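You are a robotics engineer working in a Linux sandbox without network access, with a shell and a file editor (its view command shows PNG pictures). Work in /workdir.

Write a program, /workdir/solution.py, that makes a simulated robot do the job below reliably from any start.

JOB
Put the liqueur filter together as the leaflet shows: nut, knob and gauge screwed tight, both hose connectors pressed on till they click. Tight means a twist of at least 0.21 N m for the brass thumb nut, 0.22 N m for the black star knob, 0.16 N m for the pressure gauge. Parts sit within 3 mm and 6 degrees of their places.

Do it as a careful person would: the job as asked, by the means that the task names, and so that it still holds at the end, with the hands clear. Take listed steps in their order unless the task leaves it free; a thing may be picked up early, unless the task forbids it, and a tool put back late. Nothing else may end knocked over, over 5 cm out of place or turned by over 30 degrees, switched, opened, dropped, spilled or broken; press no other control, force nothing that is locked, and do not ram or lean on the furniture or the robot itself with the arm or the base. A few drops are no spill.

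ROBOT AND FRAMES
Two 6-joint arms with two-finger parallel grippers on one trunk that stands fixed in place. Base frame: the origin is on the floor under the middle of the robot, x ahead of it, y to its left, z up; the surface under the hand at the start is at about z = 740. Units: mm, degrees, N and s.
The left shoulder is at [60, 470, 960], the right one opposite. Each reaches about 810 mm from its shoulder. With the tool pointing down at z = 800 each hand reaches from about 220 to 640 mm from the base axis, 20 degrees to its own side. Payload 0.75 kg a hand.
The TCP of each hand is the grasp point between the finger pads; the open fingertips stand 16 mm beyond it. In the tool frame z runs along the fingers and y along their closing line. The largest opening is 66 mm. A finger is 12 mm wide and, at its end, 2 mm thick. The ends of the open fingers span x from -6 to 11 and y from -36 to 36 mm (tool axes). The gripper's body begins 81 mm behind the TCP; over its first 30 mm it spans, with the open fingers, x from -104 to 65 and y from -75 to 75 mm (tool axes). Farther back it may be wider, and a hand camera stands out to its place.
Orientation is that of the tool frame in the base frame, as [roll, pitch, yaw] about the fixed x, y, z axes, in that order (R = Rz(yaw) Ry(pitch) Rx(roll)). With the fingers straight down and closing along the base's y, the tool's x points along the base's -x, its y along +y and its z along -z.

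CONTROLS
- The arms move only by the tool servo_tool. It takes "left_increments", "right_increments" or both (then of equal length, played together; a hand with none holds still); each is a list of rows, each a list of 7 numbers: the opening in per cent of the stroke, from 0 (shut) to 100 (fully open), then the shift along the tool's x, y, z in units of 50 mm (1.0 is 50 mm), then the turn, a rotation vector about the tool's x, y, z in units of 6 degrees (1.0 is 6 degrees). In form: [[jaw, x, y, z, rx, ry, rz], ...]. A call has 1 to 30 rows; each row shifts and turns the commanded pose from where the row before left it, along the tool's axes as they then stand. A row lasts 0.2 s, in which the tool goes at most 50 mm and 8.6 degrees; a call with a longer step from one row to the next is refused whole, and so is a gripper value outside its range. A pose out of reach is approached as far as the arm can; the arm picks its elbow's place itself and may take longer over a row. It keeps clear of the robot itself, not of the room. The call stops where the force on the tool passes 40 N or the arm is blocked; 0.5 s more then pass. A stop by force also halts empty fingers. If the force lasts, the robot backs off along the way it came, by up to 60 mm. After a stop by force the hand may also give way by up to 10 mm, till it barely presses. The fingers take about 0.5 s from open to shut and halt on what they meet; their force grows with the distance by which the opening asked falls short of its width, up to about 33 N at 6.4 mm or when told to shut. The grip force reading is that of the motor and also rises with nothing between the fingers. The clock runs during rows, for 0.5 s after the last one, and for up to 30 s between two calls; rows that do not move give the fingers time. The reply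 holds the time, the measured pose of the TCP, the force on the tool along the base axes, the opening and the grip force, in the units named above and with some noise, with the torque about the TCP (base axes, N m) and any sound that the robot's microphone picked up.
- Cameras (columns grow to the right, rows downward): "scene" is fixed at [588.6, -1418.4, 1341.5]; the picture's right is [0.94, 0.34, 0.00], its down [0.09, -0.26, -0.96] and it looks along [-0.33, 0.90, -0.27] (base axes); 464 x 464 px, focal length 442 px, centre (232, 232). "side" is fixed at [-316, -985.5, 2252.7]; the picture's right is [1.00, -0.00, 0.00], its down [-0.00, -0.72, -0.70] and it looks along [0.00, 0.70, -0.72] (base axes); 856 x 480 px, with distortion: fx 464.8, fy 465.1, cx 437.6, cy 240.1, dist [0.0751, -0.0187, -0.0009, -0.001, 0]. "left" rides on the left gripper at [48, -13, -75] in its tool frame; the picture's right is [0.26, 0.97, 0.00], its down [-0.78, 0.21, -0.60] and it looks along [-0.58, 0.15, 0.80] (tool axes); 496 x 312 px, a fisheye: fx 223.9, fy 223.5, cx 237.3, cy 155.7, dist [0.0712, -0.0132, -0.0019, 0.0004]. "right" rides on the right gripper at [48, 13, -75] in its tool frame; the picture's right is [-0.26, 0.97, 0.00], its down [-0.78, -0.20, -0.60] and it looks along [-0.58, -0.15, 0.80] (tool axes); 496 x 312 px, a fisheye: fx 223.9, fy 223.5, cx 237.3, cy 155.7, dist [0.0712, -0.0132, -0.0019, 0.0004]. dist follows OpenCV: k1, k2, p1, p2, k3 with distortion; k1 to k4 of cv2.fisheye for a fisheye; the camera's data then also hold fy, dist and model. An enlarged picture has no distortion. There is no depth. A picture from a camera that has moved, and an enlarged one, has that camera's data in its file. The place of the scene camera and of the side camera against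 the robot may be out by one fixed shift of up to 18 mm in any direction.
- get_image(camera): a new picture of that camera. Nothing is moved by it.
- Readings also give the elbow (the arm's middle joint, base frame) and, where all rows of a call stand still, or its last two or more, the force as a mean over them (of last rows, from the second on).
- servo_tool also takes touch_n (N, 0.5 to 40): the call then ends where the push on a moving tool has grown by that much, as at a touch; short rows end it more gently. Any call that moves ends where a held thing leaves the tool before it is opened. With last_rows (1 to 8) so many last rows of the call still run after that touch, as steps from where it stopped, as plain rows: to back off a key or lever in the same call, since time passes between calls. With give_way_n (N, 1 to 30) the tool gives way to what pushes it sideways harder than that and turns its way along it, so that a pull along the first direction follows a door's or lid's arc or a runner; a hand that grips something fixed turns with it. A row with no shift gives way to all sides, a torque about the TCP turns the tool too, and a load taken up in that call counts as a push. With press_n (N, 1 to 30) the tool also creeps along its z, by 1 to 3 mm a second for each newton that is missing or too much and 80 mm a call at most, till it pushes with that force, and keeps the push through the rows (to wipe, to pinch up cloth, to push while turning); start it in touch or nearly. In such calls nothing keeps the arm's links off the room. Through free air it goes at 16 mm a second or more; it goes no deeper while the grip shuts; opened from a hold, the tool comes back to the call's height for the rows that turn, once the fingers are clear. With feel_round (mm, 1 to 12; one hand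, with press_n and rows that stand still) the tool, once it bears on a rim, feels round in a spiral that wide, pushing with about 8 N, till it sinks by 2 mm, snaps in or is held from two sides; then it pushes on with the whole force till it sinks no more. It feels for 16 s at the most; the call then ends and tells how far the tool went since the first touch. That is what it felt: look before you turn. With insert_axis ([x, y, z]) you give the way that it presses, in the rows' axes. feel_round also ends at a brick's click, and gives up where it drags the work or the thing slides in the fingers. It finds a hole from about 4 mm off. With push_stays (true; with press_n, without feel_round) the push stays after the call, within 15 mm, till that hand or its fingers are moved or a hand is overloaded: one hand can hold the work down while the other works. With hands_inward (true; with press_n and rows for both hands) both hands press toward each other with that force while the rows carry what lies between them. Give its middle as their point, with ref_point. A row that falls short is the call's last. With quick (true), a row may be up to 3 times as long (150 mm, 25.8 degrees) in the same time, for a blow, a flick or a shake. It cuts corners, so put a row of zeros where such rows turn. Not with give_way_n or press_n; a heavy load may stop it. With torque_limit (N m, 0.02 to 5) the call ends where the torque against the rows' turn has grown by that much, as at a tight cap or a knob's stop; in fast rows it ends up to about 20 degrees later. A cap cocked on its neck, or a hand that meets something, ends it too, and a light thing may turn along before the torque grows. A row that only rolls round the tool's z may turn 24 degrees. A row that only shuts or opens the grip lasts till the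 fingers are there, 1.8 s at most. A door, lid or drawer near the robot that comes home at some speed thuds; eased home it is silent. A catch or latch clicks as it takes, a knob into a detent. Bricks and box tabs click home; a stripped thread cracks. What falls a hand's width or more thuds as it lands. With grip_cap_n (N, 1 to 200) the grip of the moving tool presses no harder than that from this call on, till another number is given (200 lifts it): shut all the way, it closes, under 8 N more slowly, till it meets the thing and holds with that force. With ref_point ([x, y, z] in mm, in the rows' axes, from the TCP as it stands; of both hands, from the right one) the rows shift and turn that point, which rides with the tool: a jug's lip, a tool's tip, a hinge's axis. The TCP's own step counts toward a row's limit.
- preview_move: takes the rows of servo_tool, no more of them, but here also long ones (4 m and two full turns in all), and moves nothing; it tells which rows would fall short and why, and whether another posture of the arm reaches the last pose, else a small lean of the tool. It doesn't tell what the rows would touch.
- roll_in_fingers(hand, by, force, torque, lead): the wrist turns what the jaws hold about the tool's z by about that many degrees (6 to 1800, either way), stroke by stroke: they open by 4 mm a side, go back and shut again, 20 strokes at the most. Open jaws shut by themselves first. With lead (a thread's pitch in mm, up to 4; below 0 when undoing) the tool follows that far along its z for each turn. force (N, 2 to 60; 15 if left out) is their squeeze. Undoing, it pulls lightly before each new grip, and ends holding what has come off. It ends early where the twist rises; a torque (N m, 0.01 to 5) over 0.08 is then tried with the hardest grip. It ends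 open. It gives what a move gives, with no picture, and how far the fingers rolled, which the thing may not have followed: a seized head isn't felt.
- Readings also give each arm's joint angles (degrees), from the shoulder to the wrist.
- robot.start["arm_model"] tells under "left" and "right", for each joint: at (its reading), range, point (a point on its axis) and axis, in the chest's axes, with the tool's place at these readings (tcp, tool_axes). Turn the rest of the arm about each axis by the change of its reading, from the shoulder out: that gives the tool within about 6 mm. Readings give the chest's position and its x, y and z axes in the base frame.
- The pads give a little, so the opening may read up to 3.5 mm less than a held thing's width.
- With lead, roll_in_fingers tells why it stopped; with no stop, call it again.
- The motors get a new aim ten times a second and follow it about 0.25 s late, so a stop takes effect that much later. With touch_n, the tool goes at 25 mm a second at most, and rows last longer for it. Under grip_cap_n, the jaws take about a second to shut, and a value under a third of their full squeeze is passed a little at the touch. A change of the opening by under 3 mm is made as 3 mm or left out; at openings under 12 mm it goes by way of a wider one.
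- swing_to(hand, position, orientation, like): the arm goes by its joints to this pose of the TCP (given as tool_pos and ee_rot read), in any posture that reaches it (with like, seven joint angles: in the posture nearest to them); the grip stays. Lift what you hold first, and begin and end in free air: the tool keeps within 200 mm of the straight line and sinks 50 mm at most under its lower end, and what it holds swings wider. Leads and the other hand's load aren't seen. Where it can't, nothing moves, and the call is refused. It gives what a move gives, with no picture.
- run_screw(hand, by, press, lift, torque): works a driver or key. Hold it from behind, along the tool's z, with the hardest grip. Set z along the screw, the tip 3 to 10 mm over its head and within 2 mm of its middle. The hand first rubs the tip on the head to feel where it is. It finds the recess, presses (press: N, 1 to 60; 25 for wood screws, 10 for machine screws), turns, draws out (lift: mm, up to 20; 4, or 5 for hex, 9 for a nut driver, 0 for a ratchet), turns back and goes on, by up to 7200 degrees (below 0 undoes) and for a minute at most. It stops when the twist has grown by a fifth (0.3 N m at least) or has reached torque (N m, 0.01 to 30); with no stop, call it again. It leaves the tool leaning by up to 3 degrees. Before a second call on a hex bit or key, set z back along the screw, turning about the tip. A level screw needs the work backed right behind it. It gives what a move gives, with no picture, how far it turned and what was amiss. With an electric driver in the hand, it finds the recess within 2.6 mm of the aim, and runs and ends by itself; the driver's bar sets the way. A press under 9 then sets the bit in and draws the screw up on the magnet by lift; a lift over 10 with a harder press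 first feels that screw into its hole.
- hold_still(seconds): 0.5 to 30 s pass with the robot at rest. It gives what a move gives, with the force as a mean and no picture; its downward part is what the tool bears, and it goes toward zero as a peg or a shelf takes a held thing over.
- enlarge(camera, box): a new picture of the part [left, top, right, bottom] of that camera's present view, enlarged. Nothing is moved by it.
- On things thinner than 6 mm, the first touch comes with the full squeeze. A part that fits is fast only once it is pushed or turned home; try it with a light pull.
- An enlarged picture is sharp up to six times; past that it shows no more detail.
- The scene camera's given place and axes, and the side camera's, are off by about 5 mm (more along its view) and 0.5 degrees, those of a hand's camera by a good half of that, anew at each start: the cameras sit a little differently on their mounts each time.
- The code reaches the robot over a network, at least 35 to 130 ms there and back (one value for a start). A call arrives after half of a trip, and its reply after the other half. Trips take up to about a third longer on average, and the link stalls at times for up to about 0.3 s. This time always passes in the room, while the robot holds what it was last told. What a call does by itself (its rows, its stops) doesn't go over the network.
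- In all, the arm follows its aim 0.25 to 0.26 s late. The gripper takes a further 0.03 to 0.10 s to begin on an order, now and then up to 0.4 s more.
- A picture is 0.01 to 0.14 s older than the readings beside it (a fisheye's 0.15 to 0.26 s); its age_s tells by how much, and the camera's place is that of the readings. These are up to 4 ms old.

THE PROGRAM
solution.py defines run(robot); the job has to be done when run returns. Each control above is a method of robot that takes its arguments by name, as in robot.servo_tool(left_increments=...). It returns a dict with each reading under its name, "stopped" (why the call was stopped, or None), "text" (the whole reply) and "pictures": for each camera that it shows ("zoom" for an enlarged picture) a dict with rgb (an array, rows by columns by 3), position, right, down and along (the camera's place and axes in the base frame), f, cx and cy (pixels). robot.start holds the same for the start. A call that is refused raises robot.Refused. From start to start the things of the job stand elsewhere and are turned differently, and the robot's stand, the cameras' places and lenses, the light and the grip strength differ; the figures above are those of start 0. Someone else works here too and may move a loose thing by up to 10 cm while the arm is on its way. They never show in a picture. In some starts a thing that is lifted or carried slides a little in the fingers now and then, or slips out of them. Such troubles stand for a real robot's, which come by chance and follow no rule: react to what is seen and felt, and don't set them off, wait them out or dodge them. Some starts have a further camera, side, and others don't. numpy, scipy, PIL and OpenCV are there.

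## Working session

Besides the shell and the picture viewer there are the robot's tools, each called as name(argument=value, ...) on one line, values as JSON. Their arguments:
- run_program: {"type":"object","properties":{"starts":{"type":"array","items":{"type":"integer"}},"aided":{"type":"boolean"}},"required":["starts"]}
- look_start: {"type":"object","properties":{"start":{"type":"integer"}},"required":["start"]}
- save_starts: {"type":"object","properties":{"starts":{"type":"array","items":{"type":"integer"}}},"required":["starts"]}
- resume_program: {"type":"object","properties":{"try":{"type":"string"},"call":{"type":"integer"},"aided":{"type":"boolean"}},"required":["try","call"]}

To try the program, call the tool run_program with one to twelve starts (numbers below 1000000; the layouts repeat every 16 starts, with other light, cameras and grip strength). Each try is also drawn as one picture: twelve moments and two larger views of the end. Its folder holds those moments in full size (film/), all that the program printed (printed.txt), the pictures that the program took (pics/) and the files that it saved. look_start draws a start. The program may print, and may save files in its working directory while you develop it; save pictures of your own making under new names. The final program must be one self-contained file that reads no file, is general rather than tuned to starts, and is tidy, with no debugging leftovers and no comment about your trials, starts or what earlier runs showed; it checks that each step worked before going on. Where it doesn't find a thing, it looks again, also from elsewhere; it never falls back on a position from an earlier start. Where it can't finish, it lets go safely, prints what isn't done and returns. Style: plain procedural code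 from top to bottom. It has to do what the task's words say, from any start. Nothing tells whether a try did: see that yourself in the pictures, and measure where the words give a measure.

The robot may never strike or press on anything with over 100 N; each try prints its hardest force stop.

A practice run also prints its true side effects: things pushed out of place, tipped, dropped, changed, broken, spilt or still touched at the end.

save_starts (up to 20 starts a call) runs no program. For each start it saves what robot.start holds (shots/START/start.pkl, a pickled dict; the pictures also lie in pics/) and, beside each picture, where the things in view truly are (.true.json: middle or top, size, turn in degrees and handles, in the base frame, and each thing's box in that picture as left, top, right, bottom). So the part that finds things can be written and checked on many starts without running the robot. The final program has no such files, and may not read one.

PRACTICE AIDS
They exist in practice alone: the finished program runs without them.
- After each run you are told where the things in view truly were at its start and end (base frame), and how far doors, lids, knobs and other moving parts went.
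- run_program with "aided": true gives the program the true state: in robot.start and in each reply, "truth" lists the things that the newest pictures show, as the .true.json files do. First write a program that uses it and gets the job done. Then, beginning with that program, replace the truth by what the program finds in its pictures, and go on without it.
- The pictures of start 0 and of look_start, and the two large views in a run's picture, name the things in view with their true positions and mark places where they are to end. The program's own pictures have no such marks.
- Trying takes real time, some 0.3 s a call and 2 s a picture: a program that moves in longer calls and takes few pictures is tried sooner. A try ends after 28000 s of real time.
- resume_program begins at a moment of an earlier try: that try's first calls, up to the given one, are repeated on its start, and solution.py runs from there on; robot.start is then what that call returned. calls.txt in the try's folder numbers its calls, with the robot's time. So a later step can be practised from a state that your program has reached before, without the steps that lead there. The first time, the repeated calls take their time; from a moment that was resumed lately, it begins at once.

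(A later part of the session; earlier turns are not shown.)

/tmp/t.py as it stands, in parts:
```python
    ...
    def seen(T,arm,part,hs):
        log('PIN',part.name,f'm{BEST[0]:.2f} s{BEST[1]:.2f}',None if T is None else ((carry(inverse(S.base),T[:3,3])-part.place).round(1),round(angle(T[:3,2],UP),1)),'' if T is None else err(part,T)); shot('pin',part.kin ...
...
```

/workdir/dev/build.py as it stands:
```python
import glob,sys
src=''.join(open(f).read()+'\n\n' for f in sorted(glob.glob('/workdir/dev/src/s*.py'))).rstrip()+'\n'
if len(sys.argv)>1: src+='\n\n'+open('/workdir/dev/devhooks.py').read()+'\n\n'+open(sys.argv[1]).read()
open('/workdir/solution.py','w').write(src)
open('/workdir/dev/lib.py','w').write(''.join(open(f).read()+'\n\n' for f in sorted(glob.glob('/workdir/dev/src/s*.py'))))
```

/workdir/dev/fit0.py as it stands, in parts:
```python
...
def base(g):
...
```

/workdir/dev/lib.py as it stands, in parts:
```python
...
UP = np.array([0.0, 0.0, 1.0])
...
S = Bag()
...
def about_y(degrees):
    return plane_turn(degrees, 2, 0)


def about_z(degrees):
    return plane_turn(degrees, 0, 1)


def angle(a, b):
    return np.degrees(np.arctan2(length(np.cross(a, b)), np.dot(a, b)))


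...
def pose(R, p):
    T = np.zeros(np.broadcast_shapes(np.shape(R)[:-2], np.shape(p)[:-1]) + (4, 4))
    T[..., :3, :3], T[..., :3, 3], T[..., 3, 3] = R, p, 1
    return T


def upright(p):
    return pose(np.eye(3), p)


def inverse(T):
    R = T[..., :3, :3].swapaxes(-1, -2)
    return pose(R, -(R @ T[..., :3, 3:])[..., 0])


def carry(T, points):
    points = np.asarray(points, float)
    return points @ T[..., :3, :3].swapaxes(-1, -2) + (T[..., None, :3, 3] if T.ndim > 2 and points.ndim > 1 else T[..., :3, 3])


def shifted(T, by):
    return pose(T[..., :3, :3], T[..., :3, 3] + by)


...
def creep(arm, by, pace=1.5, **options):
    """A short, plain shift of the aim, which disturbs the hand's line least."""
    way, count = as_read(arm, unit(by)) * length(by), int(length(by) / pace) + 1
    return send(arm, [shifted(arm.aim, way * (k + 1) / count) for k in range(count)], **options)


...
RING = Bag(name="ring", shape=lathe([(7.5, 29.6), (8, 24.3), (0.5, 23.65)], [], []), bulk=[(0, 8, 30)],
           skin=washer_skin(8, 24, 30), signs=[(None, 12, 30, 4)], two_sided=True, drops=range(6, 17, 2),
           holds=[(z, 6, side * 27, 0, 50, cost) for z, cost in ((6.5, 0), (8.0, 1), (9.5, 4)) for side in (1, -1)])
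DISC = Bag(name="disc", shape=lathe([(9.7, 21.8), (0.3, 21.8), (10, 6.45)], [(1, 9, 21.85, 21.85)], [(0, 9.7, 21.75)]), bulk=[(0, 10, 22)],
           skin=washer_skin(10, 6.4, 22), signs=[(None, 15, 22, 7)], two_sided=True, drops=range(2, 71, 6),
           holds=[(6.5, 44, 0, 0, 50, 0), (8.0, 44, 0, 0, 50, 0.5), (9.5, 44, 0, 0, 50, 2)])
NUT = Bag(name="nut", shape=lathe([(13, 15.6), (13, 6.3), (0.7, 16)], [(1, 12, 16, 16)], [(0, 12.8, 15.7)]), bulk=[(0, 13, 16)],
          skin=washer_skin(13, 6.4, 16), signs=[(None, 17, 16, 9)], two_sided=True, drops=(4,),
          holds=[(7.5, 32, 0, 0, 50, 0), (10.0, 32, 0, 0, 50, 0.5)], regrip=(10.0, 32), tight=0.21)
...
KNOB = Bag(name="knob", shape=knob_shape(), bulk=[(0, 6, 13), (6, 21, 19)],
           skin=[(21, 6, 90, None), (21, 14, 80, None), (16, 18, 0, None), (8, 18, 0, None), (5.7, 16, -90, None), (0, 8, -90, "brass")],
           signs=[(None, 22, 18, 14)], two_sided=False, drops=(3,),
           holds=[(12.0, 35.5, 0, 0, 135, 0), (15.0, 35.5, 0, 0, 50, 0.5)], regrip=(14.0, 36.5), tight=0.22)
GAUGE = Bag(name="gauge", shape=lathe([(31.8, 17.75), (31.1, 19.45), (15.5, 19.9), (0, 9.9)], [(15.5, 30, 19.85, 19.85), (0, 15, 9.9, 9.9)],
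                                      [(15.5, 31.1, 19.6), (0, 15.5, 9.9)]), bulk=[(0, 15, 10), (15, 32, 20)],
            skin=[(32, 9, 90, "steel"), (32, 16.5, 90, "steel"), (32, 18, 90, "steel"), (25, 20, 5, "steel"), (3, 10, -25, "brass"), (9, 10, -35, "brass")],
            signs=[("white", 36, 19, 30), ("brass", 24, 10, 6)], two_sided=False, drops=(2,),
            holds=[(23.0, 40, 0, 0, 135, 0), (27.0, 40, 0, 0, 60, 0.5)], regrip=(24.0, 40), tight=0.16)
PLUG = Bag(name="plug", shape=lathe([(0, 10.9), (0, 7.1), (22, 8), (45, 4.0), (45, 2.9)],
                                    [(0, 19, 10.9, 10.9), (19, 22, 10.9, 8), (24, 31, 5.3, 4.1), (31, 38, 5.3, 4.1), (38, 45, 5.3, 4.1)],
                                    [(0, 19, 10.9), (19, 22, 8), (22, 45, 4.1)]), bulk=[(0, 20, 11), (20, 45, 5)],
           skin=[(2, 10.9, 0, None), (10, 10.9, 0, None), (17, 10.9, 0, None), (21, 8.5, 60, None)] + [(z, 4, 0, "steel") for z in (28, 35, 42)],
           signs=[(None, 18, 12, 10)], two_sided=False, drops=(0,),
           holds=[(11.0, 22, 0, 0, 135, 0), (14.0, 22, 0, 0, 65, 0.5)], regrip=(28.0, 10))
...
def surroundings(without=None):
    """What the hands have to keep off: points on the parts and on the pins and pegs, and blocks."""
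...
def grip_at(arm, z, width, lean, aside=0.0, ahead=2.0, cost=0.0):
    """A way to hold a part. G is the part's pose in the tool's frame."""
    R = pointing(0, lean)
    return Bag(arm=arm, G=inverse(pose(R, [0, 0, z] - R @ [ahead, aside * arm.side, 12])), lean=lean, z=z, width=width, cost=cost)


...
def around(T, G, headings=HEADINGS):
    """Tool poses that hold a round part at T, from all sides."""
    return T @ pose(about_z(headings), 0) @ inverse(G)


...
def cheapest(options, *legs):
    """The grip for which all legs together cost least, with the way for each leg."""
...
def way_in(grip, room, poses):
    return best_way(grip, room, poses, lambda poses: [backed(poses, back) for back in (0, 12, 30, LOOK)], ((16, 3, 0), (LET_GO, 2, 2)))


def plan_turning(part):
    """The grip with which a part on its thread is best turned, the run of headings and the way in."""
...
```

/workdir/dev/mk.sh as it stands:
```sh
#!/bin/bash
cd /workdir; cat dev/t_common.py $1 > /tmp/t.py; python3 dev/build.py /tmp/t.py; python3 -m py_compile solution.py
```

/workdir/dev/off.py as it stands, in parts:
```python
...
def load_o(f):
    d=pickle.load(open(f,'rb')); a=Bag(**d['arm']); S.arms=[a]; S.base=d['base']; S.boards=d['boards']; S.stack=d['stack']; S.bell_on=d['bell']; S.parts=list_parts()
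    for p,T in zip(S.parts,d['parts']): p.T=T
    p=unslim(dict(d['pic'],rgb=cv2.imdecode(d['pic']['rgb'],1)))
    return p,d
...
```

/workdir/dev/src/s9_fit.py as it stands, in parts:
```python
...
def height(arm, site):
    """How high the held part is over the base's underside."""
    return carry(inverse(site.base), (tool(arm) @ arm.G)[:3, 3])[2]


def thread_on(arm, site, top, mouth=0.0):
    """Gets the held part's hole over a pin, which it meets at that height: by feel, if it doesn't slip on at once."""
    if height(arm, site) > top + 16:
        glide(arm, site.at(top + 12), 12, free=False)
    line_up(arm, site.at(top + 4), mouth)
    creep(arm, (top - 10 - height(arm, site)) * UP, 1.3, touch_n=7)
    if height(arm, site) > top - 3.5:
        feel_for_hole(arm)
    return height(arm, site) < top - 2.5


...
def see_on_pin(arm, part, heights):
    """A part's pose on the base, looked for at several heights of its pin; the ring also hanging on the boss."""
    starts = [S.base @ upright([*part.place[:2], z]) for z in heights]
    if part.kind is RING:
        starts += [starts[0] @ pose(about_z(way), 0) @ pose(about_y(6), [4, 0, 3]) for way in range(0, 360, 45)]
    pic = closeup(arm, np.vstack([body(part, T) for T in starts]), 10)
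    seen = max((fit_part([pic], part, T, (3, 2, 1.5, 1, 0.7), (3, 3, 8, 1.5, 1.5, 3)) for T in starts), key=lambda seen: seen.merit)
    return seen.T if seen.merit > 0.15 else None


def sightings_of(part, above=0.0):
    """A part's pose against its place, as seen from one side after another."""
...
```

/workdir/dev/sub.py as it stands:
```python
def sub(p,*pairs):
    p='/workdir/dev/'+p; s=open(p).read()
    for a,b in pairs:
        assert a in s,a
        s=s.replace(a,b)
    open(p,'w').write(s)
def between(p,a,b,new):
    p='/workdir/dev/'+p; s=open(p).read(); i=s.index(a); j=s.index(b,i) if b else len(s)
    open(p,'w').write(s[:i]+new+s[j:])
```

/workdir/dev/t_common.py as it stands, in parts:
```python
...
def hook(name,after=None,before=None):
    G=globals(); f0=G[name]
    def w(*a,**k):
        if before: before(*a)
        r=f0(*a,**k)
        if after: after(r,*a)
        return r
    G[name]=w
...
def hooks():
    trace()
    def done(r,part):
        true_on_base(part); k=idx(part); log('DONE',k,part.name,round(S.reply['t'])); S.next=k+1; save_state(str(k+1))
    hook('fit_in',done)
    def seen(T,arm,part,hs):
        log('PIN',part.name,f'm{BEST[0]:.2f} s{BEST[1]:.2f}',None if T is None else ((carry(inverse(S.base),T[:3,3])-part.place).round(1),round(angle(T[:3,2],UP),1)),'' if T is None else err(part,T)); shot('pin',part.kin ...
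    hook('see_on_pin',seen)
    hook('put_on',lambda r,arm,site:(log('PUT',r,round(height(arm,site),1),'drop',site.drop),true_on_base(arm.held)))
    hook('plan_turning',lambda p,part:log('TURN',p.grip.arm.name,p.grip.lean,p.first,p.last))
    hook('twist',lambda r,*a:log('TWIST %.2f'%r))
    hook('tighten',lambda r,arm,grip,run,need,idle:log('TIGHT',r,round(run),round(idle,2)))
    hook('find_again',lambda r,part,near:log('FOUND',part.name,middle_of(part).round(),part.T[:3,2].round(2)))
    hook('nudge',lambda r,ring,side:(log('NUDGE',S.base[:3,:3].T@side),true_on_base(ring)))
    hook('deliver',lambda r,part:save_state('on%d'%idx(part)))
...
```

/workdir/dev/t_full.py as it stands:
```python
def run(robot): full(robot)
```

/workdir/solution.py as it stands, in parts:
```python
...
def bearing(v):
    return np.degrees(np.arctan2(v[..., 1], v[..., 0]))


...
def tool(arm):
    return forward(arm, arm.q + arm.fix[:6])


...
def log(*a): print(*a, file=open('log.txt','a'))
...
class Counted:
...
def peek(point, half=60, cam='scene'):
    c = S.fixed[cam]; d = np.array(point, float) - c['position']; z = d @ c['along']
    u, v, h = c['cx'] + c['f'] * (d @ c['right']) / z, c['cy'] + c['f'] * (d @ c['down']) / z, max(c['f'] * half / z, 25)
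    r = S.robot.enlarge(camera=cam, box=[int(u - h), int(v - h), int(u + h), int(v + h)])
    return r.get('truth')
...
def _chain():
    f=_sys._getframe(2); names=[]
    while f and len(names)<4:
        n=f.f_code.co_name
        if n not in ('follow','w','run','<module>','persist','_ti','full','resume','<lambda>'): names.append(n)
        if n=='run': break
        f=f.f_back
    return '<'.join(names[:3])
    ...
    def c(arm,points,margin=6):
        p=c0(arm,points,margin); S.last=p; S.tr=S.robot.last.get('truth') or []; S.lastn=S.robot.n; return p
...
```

View /workdir/dev/v.png

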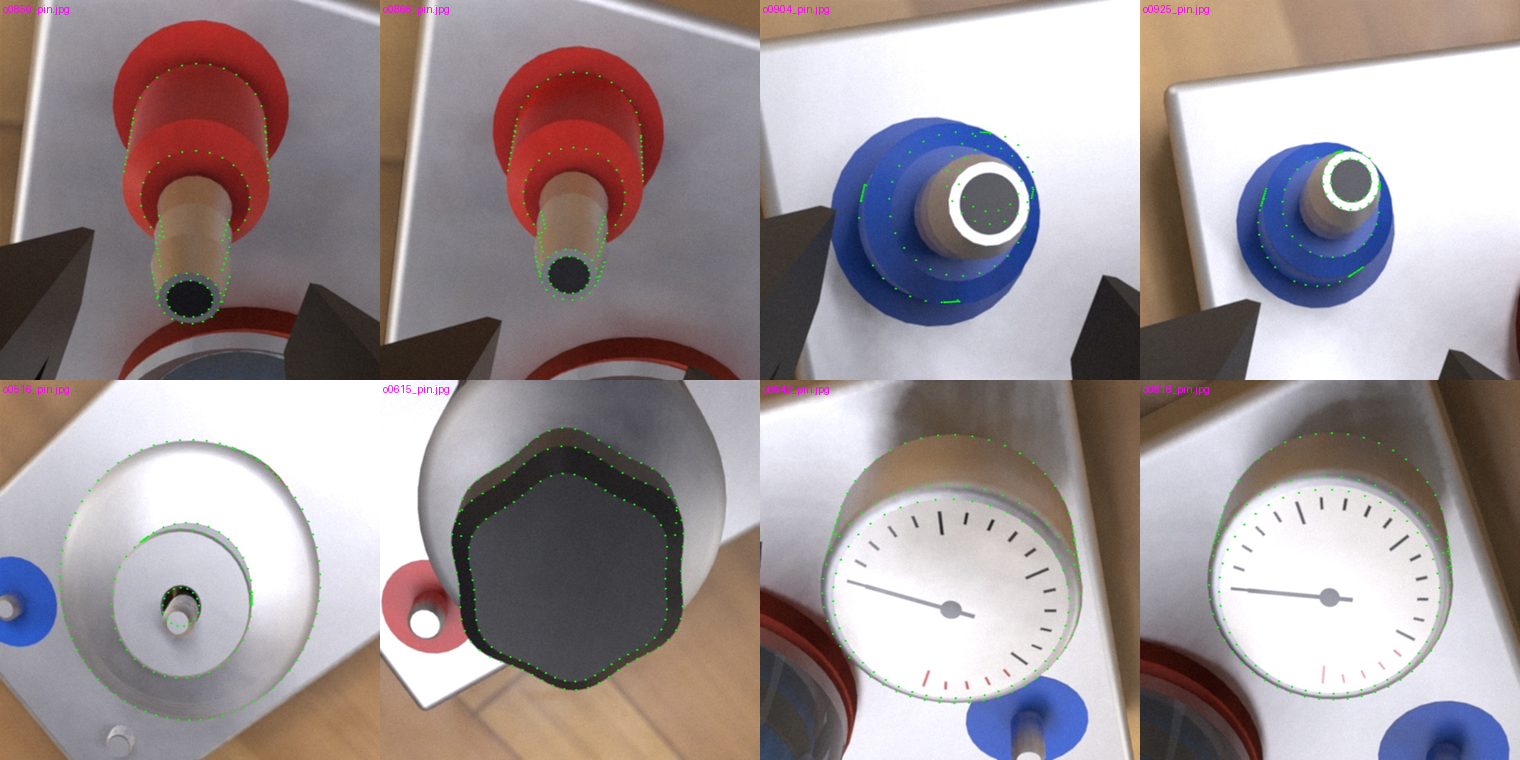

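```bash
cd /workdir/dev && python3 - <<'E'
from sub import *
sub('src/s9_fit.py',('''    """A part's pose on the base, looked for at several heights of its pin; the ring also hanging on the boss."""''','''    """A part's pose on the base, looked for at several heights of its pin, and askew."""'''),
('''    if part.kind is RING:
        starts += [starts[0] @ pose(about_z(way), 0) @ pose(about_y(6), [4, 0, 3]) for way in range(0, 360, 45)]
''','''    askew = pose(about_y(6), [4, 0, 3]) if part.kind is RING else pose(about_y(2.5), [1, 0, 2])
    starts += [starts[0] @ pose(about_z(way), 0) @ askew for way in range(0, 360, 45)]
'''),
("    return seen.T if seen.merit > 0.15 else None\n\n\ndef sightings_of","    return seen.T if seen.merit > 0.08 and seen.score > 0.36 else None\n\n\ndef sightings_of"),
("    creep(arm, (top - 10 - height(arm, site)) * UP, 1.3, touch_n=7)\n    if height(arm, site) > top - 3.5:","    if creep(arm, (top - 10 - height(arm, site)) * UP, 1.3, touch_n=7):\n        creep(arm, -7 * UP, 1.3)\n    if height(arm, site) > top - 3.5:"))
E
python3 build.py > /dev/null
cat > g3.py <<'E'
from off import *
import glob,time
def attempt(f,k,above):
    p,d=load_o(f); part=S.parts[k]; lib.closeup=lambda *a:p; R=[]
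    f0=lib.fit_part
    def fp(*a): R.append(f0(*a)); return R[-1]
    lib.fit_part=fp; t=time.time(); T=see_on_pin(p.arm,part,np.arange(part.place[2],part.place[2]+above+5,4)); lib.fit_part=f0
    b=max(R,key=lambda s:s.merit); c=[t for t in d['truth'] if t['name']==part.name]
    print(f[8:],part.name,'OK ' if T is not None else 'no ','m%.2f s%.2f c%.2f n%d'%(b.merit,b.score,b.colour,b.count),(carry(inverse(S.base),b.T[:3,3])-part.place).round(1),round(angle(b.T[:3,2],UP),1),'t%.1f'%(time.time()-t))
r='../runs/028_start32/o%s.p'
for n,k,a in (('0399_pin',8,4),('0479_pin',8,0),('0516_pin',9,0),('0547_pin',10,4),('0615_pin',10,0),('0642_pin',11,4),('0818_pin',11,0),('0850_pin',12,4),('0866_pin',12,0),('0904_pin',13,4),('0925_pin',13,0)): attempt(r%n,k,a)
print('absent')
for n,ks in (('0478_base',(9,10,11,12,13)),('0515_base',(10,11,12,13)),('0614_base',(11,12,13)),('0640_base',(12,13)),('0817_base',(12,13)),('0865_base',(13,)),('0479_pin',(9,10)),('0516_pin',(10,)),('0642_pin',(13,)),('0615_pin',(12,))):
    for k in ks: attempt(r%n,k,4)
fs=sorted(glob.glob('../runs/027_start32/o*_pin.p'))
for j,f in enumerate(fs[1:9]): attempt(f,j+1,0)
E
python3 g3.py
```

```text
028_start32/o0399_pin.p brass thumb nut OK  m0.61 s0.82 c0.80 n95 [0.5 0.3 3.5] 0.6 t0.1
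028_start32/o0479_pin.p brass thumb nut OK  m0.56 s0.76 c0.78 n95 [ 0.1  0.1 -2.1] 1.3 t0.1
028_start32/o0516_pin.p clear filter bell OK  m0.29 s0.52 c0.61 n160 [ 0.1 -1.3  0.6] 0.6 t0.1
028_start32/o0547_pin.p black star knob OK  m0.57 s0.80 c0.78 n148 [0.6 0.7 4.6] 0.3 t0.2
028_start32/o0615_pin.p black star knob OK  m0.69 s0.92 c0.84 n148 [ 0.6  0.7 -1.5] 0.4 t0.2
028_start32/o0642_pin.p pressure gauge OK  m0.46 s0.66 c0.86 n131 [0.  0.2 3.6] 0.3 t0.1
028_start32/o0818_pin.p pressure gauge OK  m0.40 s0.57 c0.86 n131 [-0.2  0.3 -0.4] 2.2 t0.1
028_start32/o0850_pin.p red hose connector OK  m0.23 s0.65 c0.14 n118 [ 0.1 -0.   5.6] 1.2 t0.1
028_start32/o0866_pin.p red hose connector OK  m0.17 s0.53 c0.11 n119 [-0.6 -0.1  0.9] 0.7 t0.1
028_start32/o0904_pin.p blue hose connector OK  m0.39 s0.79 c0.43 n92 [0.1 0.5 2.7] 2.8 t0.1
028_start32/o0925_pin.p blue hose connector OK  m0.32 s0.64 c0.41 n96 [0.3 0.1 0. ] 1.4 t0.1
absent
028_start32/o0478_base.p clear filter bell no  m0.13 s0.25 c0.28 n215 [2.3 2.1 0.1] 2.2 t0.1
028_start32/o0478_base.p black star knob no  m0.00 s0.11 c0.00 n152 [-0.2 -0.8  1.4] 2.6 t0.2
028_start32/o0478_base.p pressure gauge no  m0.02 s0.05 c0.84 n70 [ 0.2 -0.3  8.4] 0.7 t0.1
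028_start32/o0478_base.p red hose connector no  m0.05 s0.12 c0.23 n119 [-0.6 -1.   2.8] 1.8 t0.1
028_start32/o0478_base.p blue hose connector no  m0.02 s0.07 c0.11 n114 [-0.2  0.8  1.6] 1.6 t0.1
028_start32/o0515_base.p black star knob no  m0.02 s0.13 c0.04 n148 [-0.1 -1.4  3. ] 3.1 t0.2
028_start32/o0515_base.p pressure gauge no  m0.06 s0.09 c0.68 n131 [-1.5 -0.3  1.4] 4.6 t0.1
028_start32/o0515_base.p red hose connector no  m0.04 s0.11 c0.27 n90 [0.1 0.9 1.7] 4.7 t0.1
028_start32/o0515_base.p blue hose connector no  m0.04 s0.10 c0.21 n115 [-1.1 -0.2  1.8] 0.8 t0.1
028_start32/o0614_base.p pressure gauge no  m0.02 s0.05 c0.83 n89 [-0.9 -0.7  1.8] 2.9 t0.1
028_start32/o0614_base.p red hose connector no  m0.06 s0.17 c0.11 n120 [-0.8 -1.   2.6] 3.6 t0.1
028_start32/o0614_base.p blue hose connector no  m0.03 s0.08 c0.28 n99 [-0.6  0.4  2.5] 4.8 t0.1
028_start32/o0640_base.p red hose connector no  m0.00 s0.00 c0.00 n0 [0. 0. 0.] 0.0 t0.0
028_start32/o0640_base.p blue hose connector no  m0.04 s0.11 c0.12 n119 [0.9 0.  1.8] 3.0 t0.1
028_start32/o0817_base.p red hose connector no  m0.00 s0.00 c-0.00 n0 [ 0. -0.  0.] 0.0 t0.0
028_start32/o0817_base.p blue hose connector no  m0.03 s0.08 c0.11 n120 [-0.1 -0.1  0.8] 0.9 t0.1
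028_start32/o0865_base.p blue hose connector no  m0.01 s0.21 c0.02 n39 [ 0.6 -1.   1.3] 1.7 t0.1
028_start32/o0479_pin.p clear filter bell no  m0.04 s0.11 c0.26 n159 [ 1.5 -0.1  0.2] 3.3 t0.1
028_start32/o0479_pin.p black star knob no  m0.01 s0.12 c0.03 n90 [-0.5  0.4  2.9] 2.7 t0.2
028_start32/o0516_pin.p black star knob no  m0.03 s0.12 c0.08 n146 [-0.  -1.5  3.7] 3.2 t0.2
028_start32/o0642_pin.p blue hose connector no  m0.02 s0.15 c0.30 n29 [0.2 1.2 0.5] 2.5 t0.1
028_start32/o0615_pin.p red hose connector no  m0.03 s0.12 c0.09 n119 [0.1 1.3 1.7] 2.9 t0.1
027_start32/o0135_pin.p blue spacer disc no  m0.00 s0.45 c0.00 n104 [-0.2 -0.1 -0.4] 4.9 t0.1
027_start32/o0171_pin.p brown filter pad no  m0.00 s0.48 c-0.00 n104 [ 0.2 -0.7 -3.5] 5.5 t0.1
027_start32/o0212_pin.p blue spacer disc no  m0.00 s0.46 c-0.00 n103 [-0.4  0.7  0.5] 3.8 t0.1
027_start32/o0246_pin.p yellow filter pad no  m0.00 s0.38 c0.00 n102 [-0.7 -0.5 -0.3] 2.6 t0.1
027_start32/o0275_pin.p blue spacer disc no  m0.00 s0.32 c-0.00 n103 [-1.   0.1  1.6] 4.6 t0.1
027_start32/o0308_pin.p white filter pad no  m0.00 s0.29 c-0.10 n107 [-0.6 -0.1 -2.3] 1.8 t0.1
027_start32/o0336_pin.p blue spacer disc no  m0.00 s0.28 c-0.00 n105 [-0.6  0.9  0.1] 3.4 t0.1
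027_start32/o0365_pin.p brass thumb nut no  m0.00 s0.08 c0.00 n95 [ 0.1 -0.4  4. ] 0.4 t0.1
```

```bash
cd /workdir/dev && cat b7.py; cat c7.py | head -40; ls ../runs | tr '\n' ' '; ls *.pkl 2>/dev/null
```

```text
from off import *
import time,glob
def world(n):
    D=load_sv(f'sv/{n}.pkl'); S.base,S.boards,Ts,S.bare,S.back=pickle.load(open(f'sv/w{n}.p','rb'))
    for p,T in zip(S.parts,Ts): p.T=rested(p,T[None])[0]
    for a in S.arms: a.held=None
if __name__=='__main__':
  for n in sys.argv[1:] or [f[3:5] for f in sorted(glob.glob('sv/*.pkl'))]:
    world(n); t=time.time(); out=''
    for p in S.parts:
        for k in range(3):
            try: b=plan_carry(p)
            except Trouble: out+=f' {p.kind.name}:NONE'+(f'[{bearing(p.T[:3,2]):.0f}]' if p.T[2,2]<.5 else ''); break
            out+=(f' {p.kind.name[:2]}:' if k==0 else '>')+f'{b.grip.arm.name[0].upper()}{b.grip.lean:.0f}'+('~' if b.stop is not None and b.stop[2,2]<.5 else '')
            if b.stop is None: out+=f'({b.cost:.0f})'; break
            p.T=b.stop
        p.T=S.base@upright(p.place)
    print(n,out,round(time.time()-t),flush=True)
from off import *
import glob,time
for n in sys.argv[1:] or [f[3:5] for f in sorted(glob.glob('sv/*.pkl'))]:
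    D=load_sv(f'sv/{n}.pkl'); P=[unslim(d) for d in D['survey']]; t=time.time()
    B=[t for t in D['truth'].values() if t['name']=='filter base'][0]; M=S.base@inverse(base_pose(*B['centre'][:2],B['yaw']))
    runner={}; s0=lib.search
    def srch(pics,part,*a,**k):
        F=s0(pics,part,*a,**k); tt=[carry(M,t['centre']) for t in D['truth'].values() if t['name']==part.name]
        runner[part.name]=max([f.merit for f in F if min(length(middle_of(part,f.T)-c) for c in tt)>25]+[0]); return F
    MER={}; a0=lib.adopt
    def ad(part,found):
        r=a0(part,found)
        if r: MER[id(part)]=max(f.merit for f in found if length(middle_of(part,f.T)-middle_of(part))<6)
        return r
    lib.adopt=ad; lib.search=srch; survey(P); lib.search=s0; lib.adopt=a0; out=f'{n} {time.time()-t:.0f}s'
    for p in S.parts:
        if p.T is None: out+=f' {p.colour[:3]}:NONE'; continue
        tt=min([t for t in D['truth'].values() if t['name']==p.name],key=lambda t:length(t['centre']-middle_of(p)))
        e=middle_of(p)-carry(M,tt['centre']); et=angle(p.T[:3,2],UP)-tt.get('tilt',0)
        bad=length(e[:2])>5.5 or abs(e[2])>4 or abs(et)>5; m=MER.get(id(p),0); r=runner[p.name]
        if bad or m<.33 or r>.14: out+=f' {p.kind.name[:2]}{p.colour[:2]}:{m*100:.0f}/{r*100:.0f}'+(f'({length(e[:2]):.0f},{e[2]:.0f},{et:.0f})' if bad else '')
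    print(out,flush=True)
    pickle.dump((S.base,S.boards,[p.T for p in S.parts],S.bare,S.back),open(f'sv/w{n}.p','wb'))
002_start0 003_start0 004_start0 004_start10 004_start7 005_start0 005_start3 006_start0 006_start1 007_start0 007_start7 008_start0 009_start0 010_start0 011_start0 012_start0 013_start16 013_start17 014_start18 014_start19 014_start20 014_start21 014_start22 014_start23 014_start24 014_start25 014_start26 014_start27 014_start30 015_start22 015_start27 015_start28 015_start29 015_start31 016_start32 016_start33 016_start36 016_start39 017_start32 017_start33 017_start36 017_start39 018_start32 018_start33 018_start36 019_start32 019_start33 020_start32 020_start33 021_start32 022_start32 023_start32 024_start34 024_start39 025_start32 025_start35 026_start32 026_start33 026_start36 026_start39 027_start32 027_start33 027_start36 027_start39 028_start32 errs.pkl
g.pkl
seats.pkl
views.pkl
views2.pkl
```

```bash
cd /workdir/dev && python3 - <<'E'
s=open('b7.py').read()
s=s.replace("        p.T=S.base@upright(p.place)\n","""        p.T=S.base@upright(p.place)
        try:
            if p.kind in (NUT,KNOB,GAUGE): b=plan_turning(p); out+=f'[T {b.grip.arm.name[0].upper()}{b.grip.lean} {b.last-b.first:.0f}]'
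            if p.kind is PLUG:
                room=surroundings(p); options=[grip_at(arm,*PLUG.regrip,lean) for lean in (0,10,-10,20,-20,30,-30,45) for arm in S.arms]
                b=cheapest(options,lambda grip:way_in(grip,room,around(shifted(p.T,4*UP),grip.G))); out+=f'[P {b.grip.arm.name[0].upper()}{b.grip.lean}]' if b else '[P NONE]'
        except Trouble: out+='[T NONE]'
""").replace("            out+=(f' {p.kind.name[:2]}:' if k==0","            if p.kind is DISC and b.stop is None: break\n            out+=(f' {p.kind.name[:2]}:' if k==0")
open('b7.py','w').write(s)
E
ls sv/*.pkl | tr '\n' ' '; (python3 b7.py $(ls sv/*.pkl | cut -c4-5 | head -7) > /tmp/a.txt &  python3 b7.py $(ls sv/*.pkl | cut -c4-5 | tail -n +8) > /tmp/b.txt; wait); cat /tmp/a.txt /tmp/b.txt
```

```text
sv/16.pkl sv/17.pkl sv/18.pkl sv/19.pkl sv/20.pkl sv/21.pkl sv/23.pkl sv/24.pkl sv/25.pkl sv/26.pkl sv/28.pkl sv/30.pkl sv/31.pkl 16  ri:L-40(9) nu:R40(5)[T L0 339] be:L40(5) kn:R40(4)[T L0 339] ga:L30(2)[T L8 90] pl:R65(19)[P L10] pl:R60(8)[P R45] 32
17  ri:R-40(9) nu:R20(2)[T R0 336] be:R5(0) kn:R5(0)[T R0 336] ga:R-90~>L45(5)[T R8 51] pl:R45(7)[P R10] pl:R65(16)[P R-10] 31
18  ri:L-40(9) nu:L0(2)[T L0 336] be:R35(3) kn:R25(2)[T L0 336] ga:R20(1)[T R24 57] pl:R65(11)[P L10] pl:R55(9)[P R10] 15
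19  ri:L-40(9) nu:R5(2)[T R8 204] be:R15(1) kn:R10(1)[T R8 162] ga:R15>L30(3)[T L45 42] pl:R55(7)[P R10] pl:R45(7)[P R20] 16
20  ri:L-40(8) nu:R10(2)[T R8 192] be:R105~>L45(5) kn:R15(1)[T R8 147] ga:R10(0)[T R8 99] pl:R55(8)[P L10] pl:R55(9)[P R10] 22
21  ri:L-45(6) nu:R0(1)[T R0 339] be:R5(0) kn:R5(0)[T R0 339] ga:R10(0)[T R8 99] pl:R65(11)[P R10] pl:R90~>L45(7)[P R10] 29
23  ri:L-40(8) nu:R20(3)[T L0 339] be:R15(1) kn:R5(0)[T L0 339] ga:R50(7)[T L8 99] pl:R60(11)[P R10] pl:R65(8)[P L10] 12
24  ri:L-40(9) nu:R0(1)[T R0 339] be:R5(0) kn:R5(0)[T R0 339] ga:R10(0)[T L8 99] pl:R50(7)[P R-10] pl:R50(17)[P L10] 20
25  ri:L-40(9) nu:L15(2)[T L0 336] be:R30(3) kn:R25(2)[T L0 336] ga:R10(1)[T R16 72] pl:R50(11)[P L10] pl:R-55(9)[P R10] 15
26  ri:L-40(6) nu:R35(5)[T L0 339] be:R40(5) kn:R35(4)[T L8 234] ga:R20(1)[T L8 99] pl:R50>L15(3)[P L20] pl:R50(8)[P L10] 19
28  ri:L-40(9) nu:R20(3)[T R0 339] be:R10(0) kn:R5(0)[T R0 339] ga:R10(0)[T R8 99] pl:R45(7)[P R20] pl:R60(11)[P L10] 12
30  ri:L-40(9) nu:R15(2)[T L0 336] be:R-120~>R40(5) kn:R15(1)[T L8 213] ga:R10(0)[T L8 99] pl:R60(8)[P L20] pl:R60(12)[P L10] 29
31  ri:L-40(5) nu:R0(1)[T R0 336] be:R5(0) kn:R5(0)[T R0 336] ga:R10(0)[T R8 99] pl:R-55(14)[P L20] pl:R45(7)[P L10] 16
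```

```bash
cd /workdir/dev && python3 - <<'E'
from sub import *
sub('t_common.py',("    hook('twist',lambda r,*a:log('TWIST %.2f'%r))\n",
"""    def tw(r,arm,grip):
        extra=''
        if S.truth0 and 'tighten' in _chain()+_sys._getframe(2).f_code.co_name:
            part=S.parts[S.next]; T=peek(S.base[:3,3]+UP*80,110) or []; c=[t for t in T if t['name']==part.name]; B=[t for t in T if t['name']=='filter base']
            if c and B: extra='yaw %.0f z %.0f base %.0f'%(c[0]['yaw'],c[0]['centre'][2],B[0]['yaw'])
        log('TWIST %.2f'%r,'q6 %.2f'%(-arm.torque@arm.read[:3,2]),'hand %.1f'%bearing((tool(arm)@grip.G)[:3,0]),'T',arm.torque,'F',arm.force,extra)
    hook('twist',tw)
"""))
E
./mk.sh t_full.py 2>&1 || (cd .. && dev/mk.sh dev/t_full.py); cat mk.sh; cd .. && python3 -c "import solution" && tail -3 solution.py
```

```text
cat: t_full.py: No such file or directory
#!/bin/bash
cd /workdir; cat dev/t_common.py $1 > /tmp/t.py; python3 dev/build.py /tmp/t.py; python3 -m py_compile solution.py
    load_state(robot,path); hooks()
    for part in S.parts[S.next:upto]: persist(fit_in,take_stock,part)
    persist(stand_clear,lambda:None); log('END',S.reply['t'])
```

```bash
cd /workdir && dev/mk.sh dev/t_full.py && python3 -c "import solution" && tail -2 solution.py
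```

```text
    persist(stand_clear,lambda:None); log('END',S.reply['t'])
def run(robot): full(robot)
```

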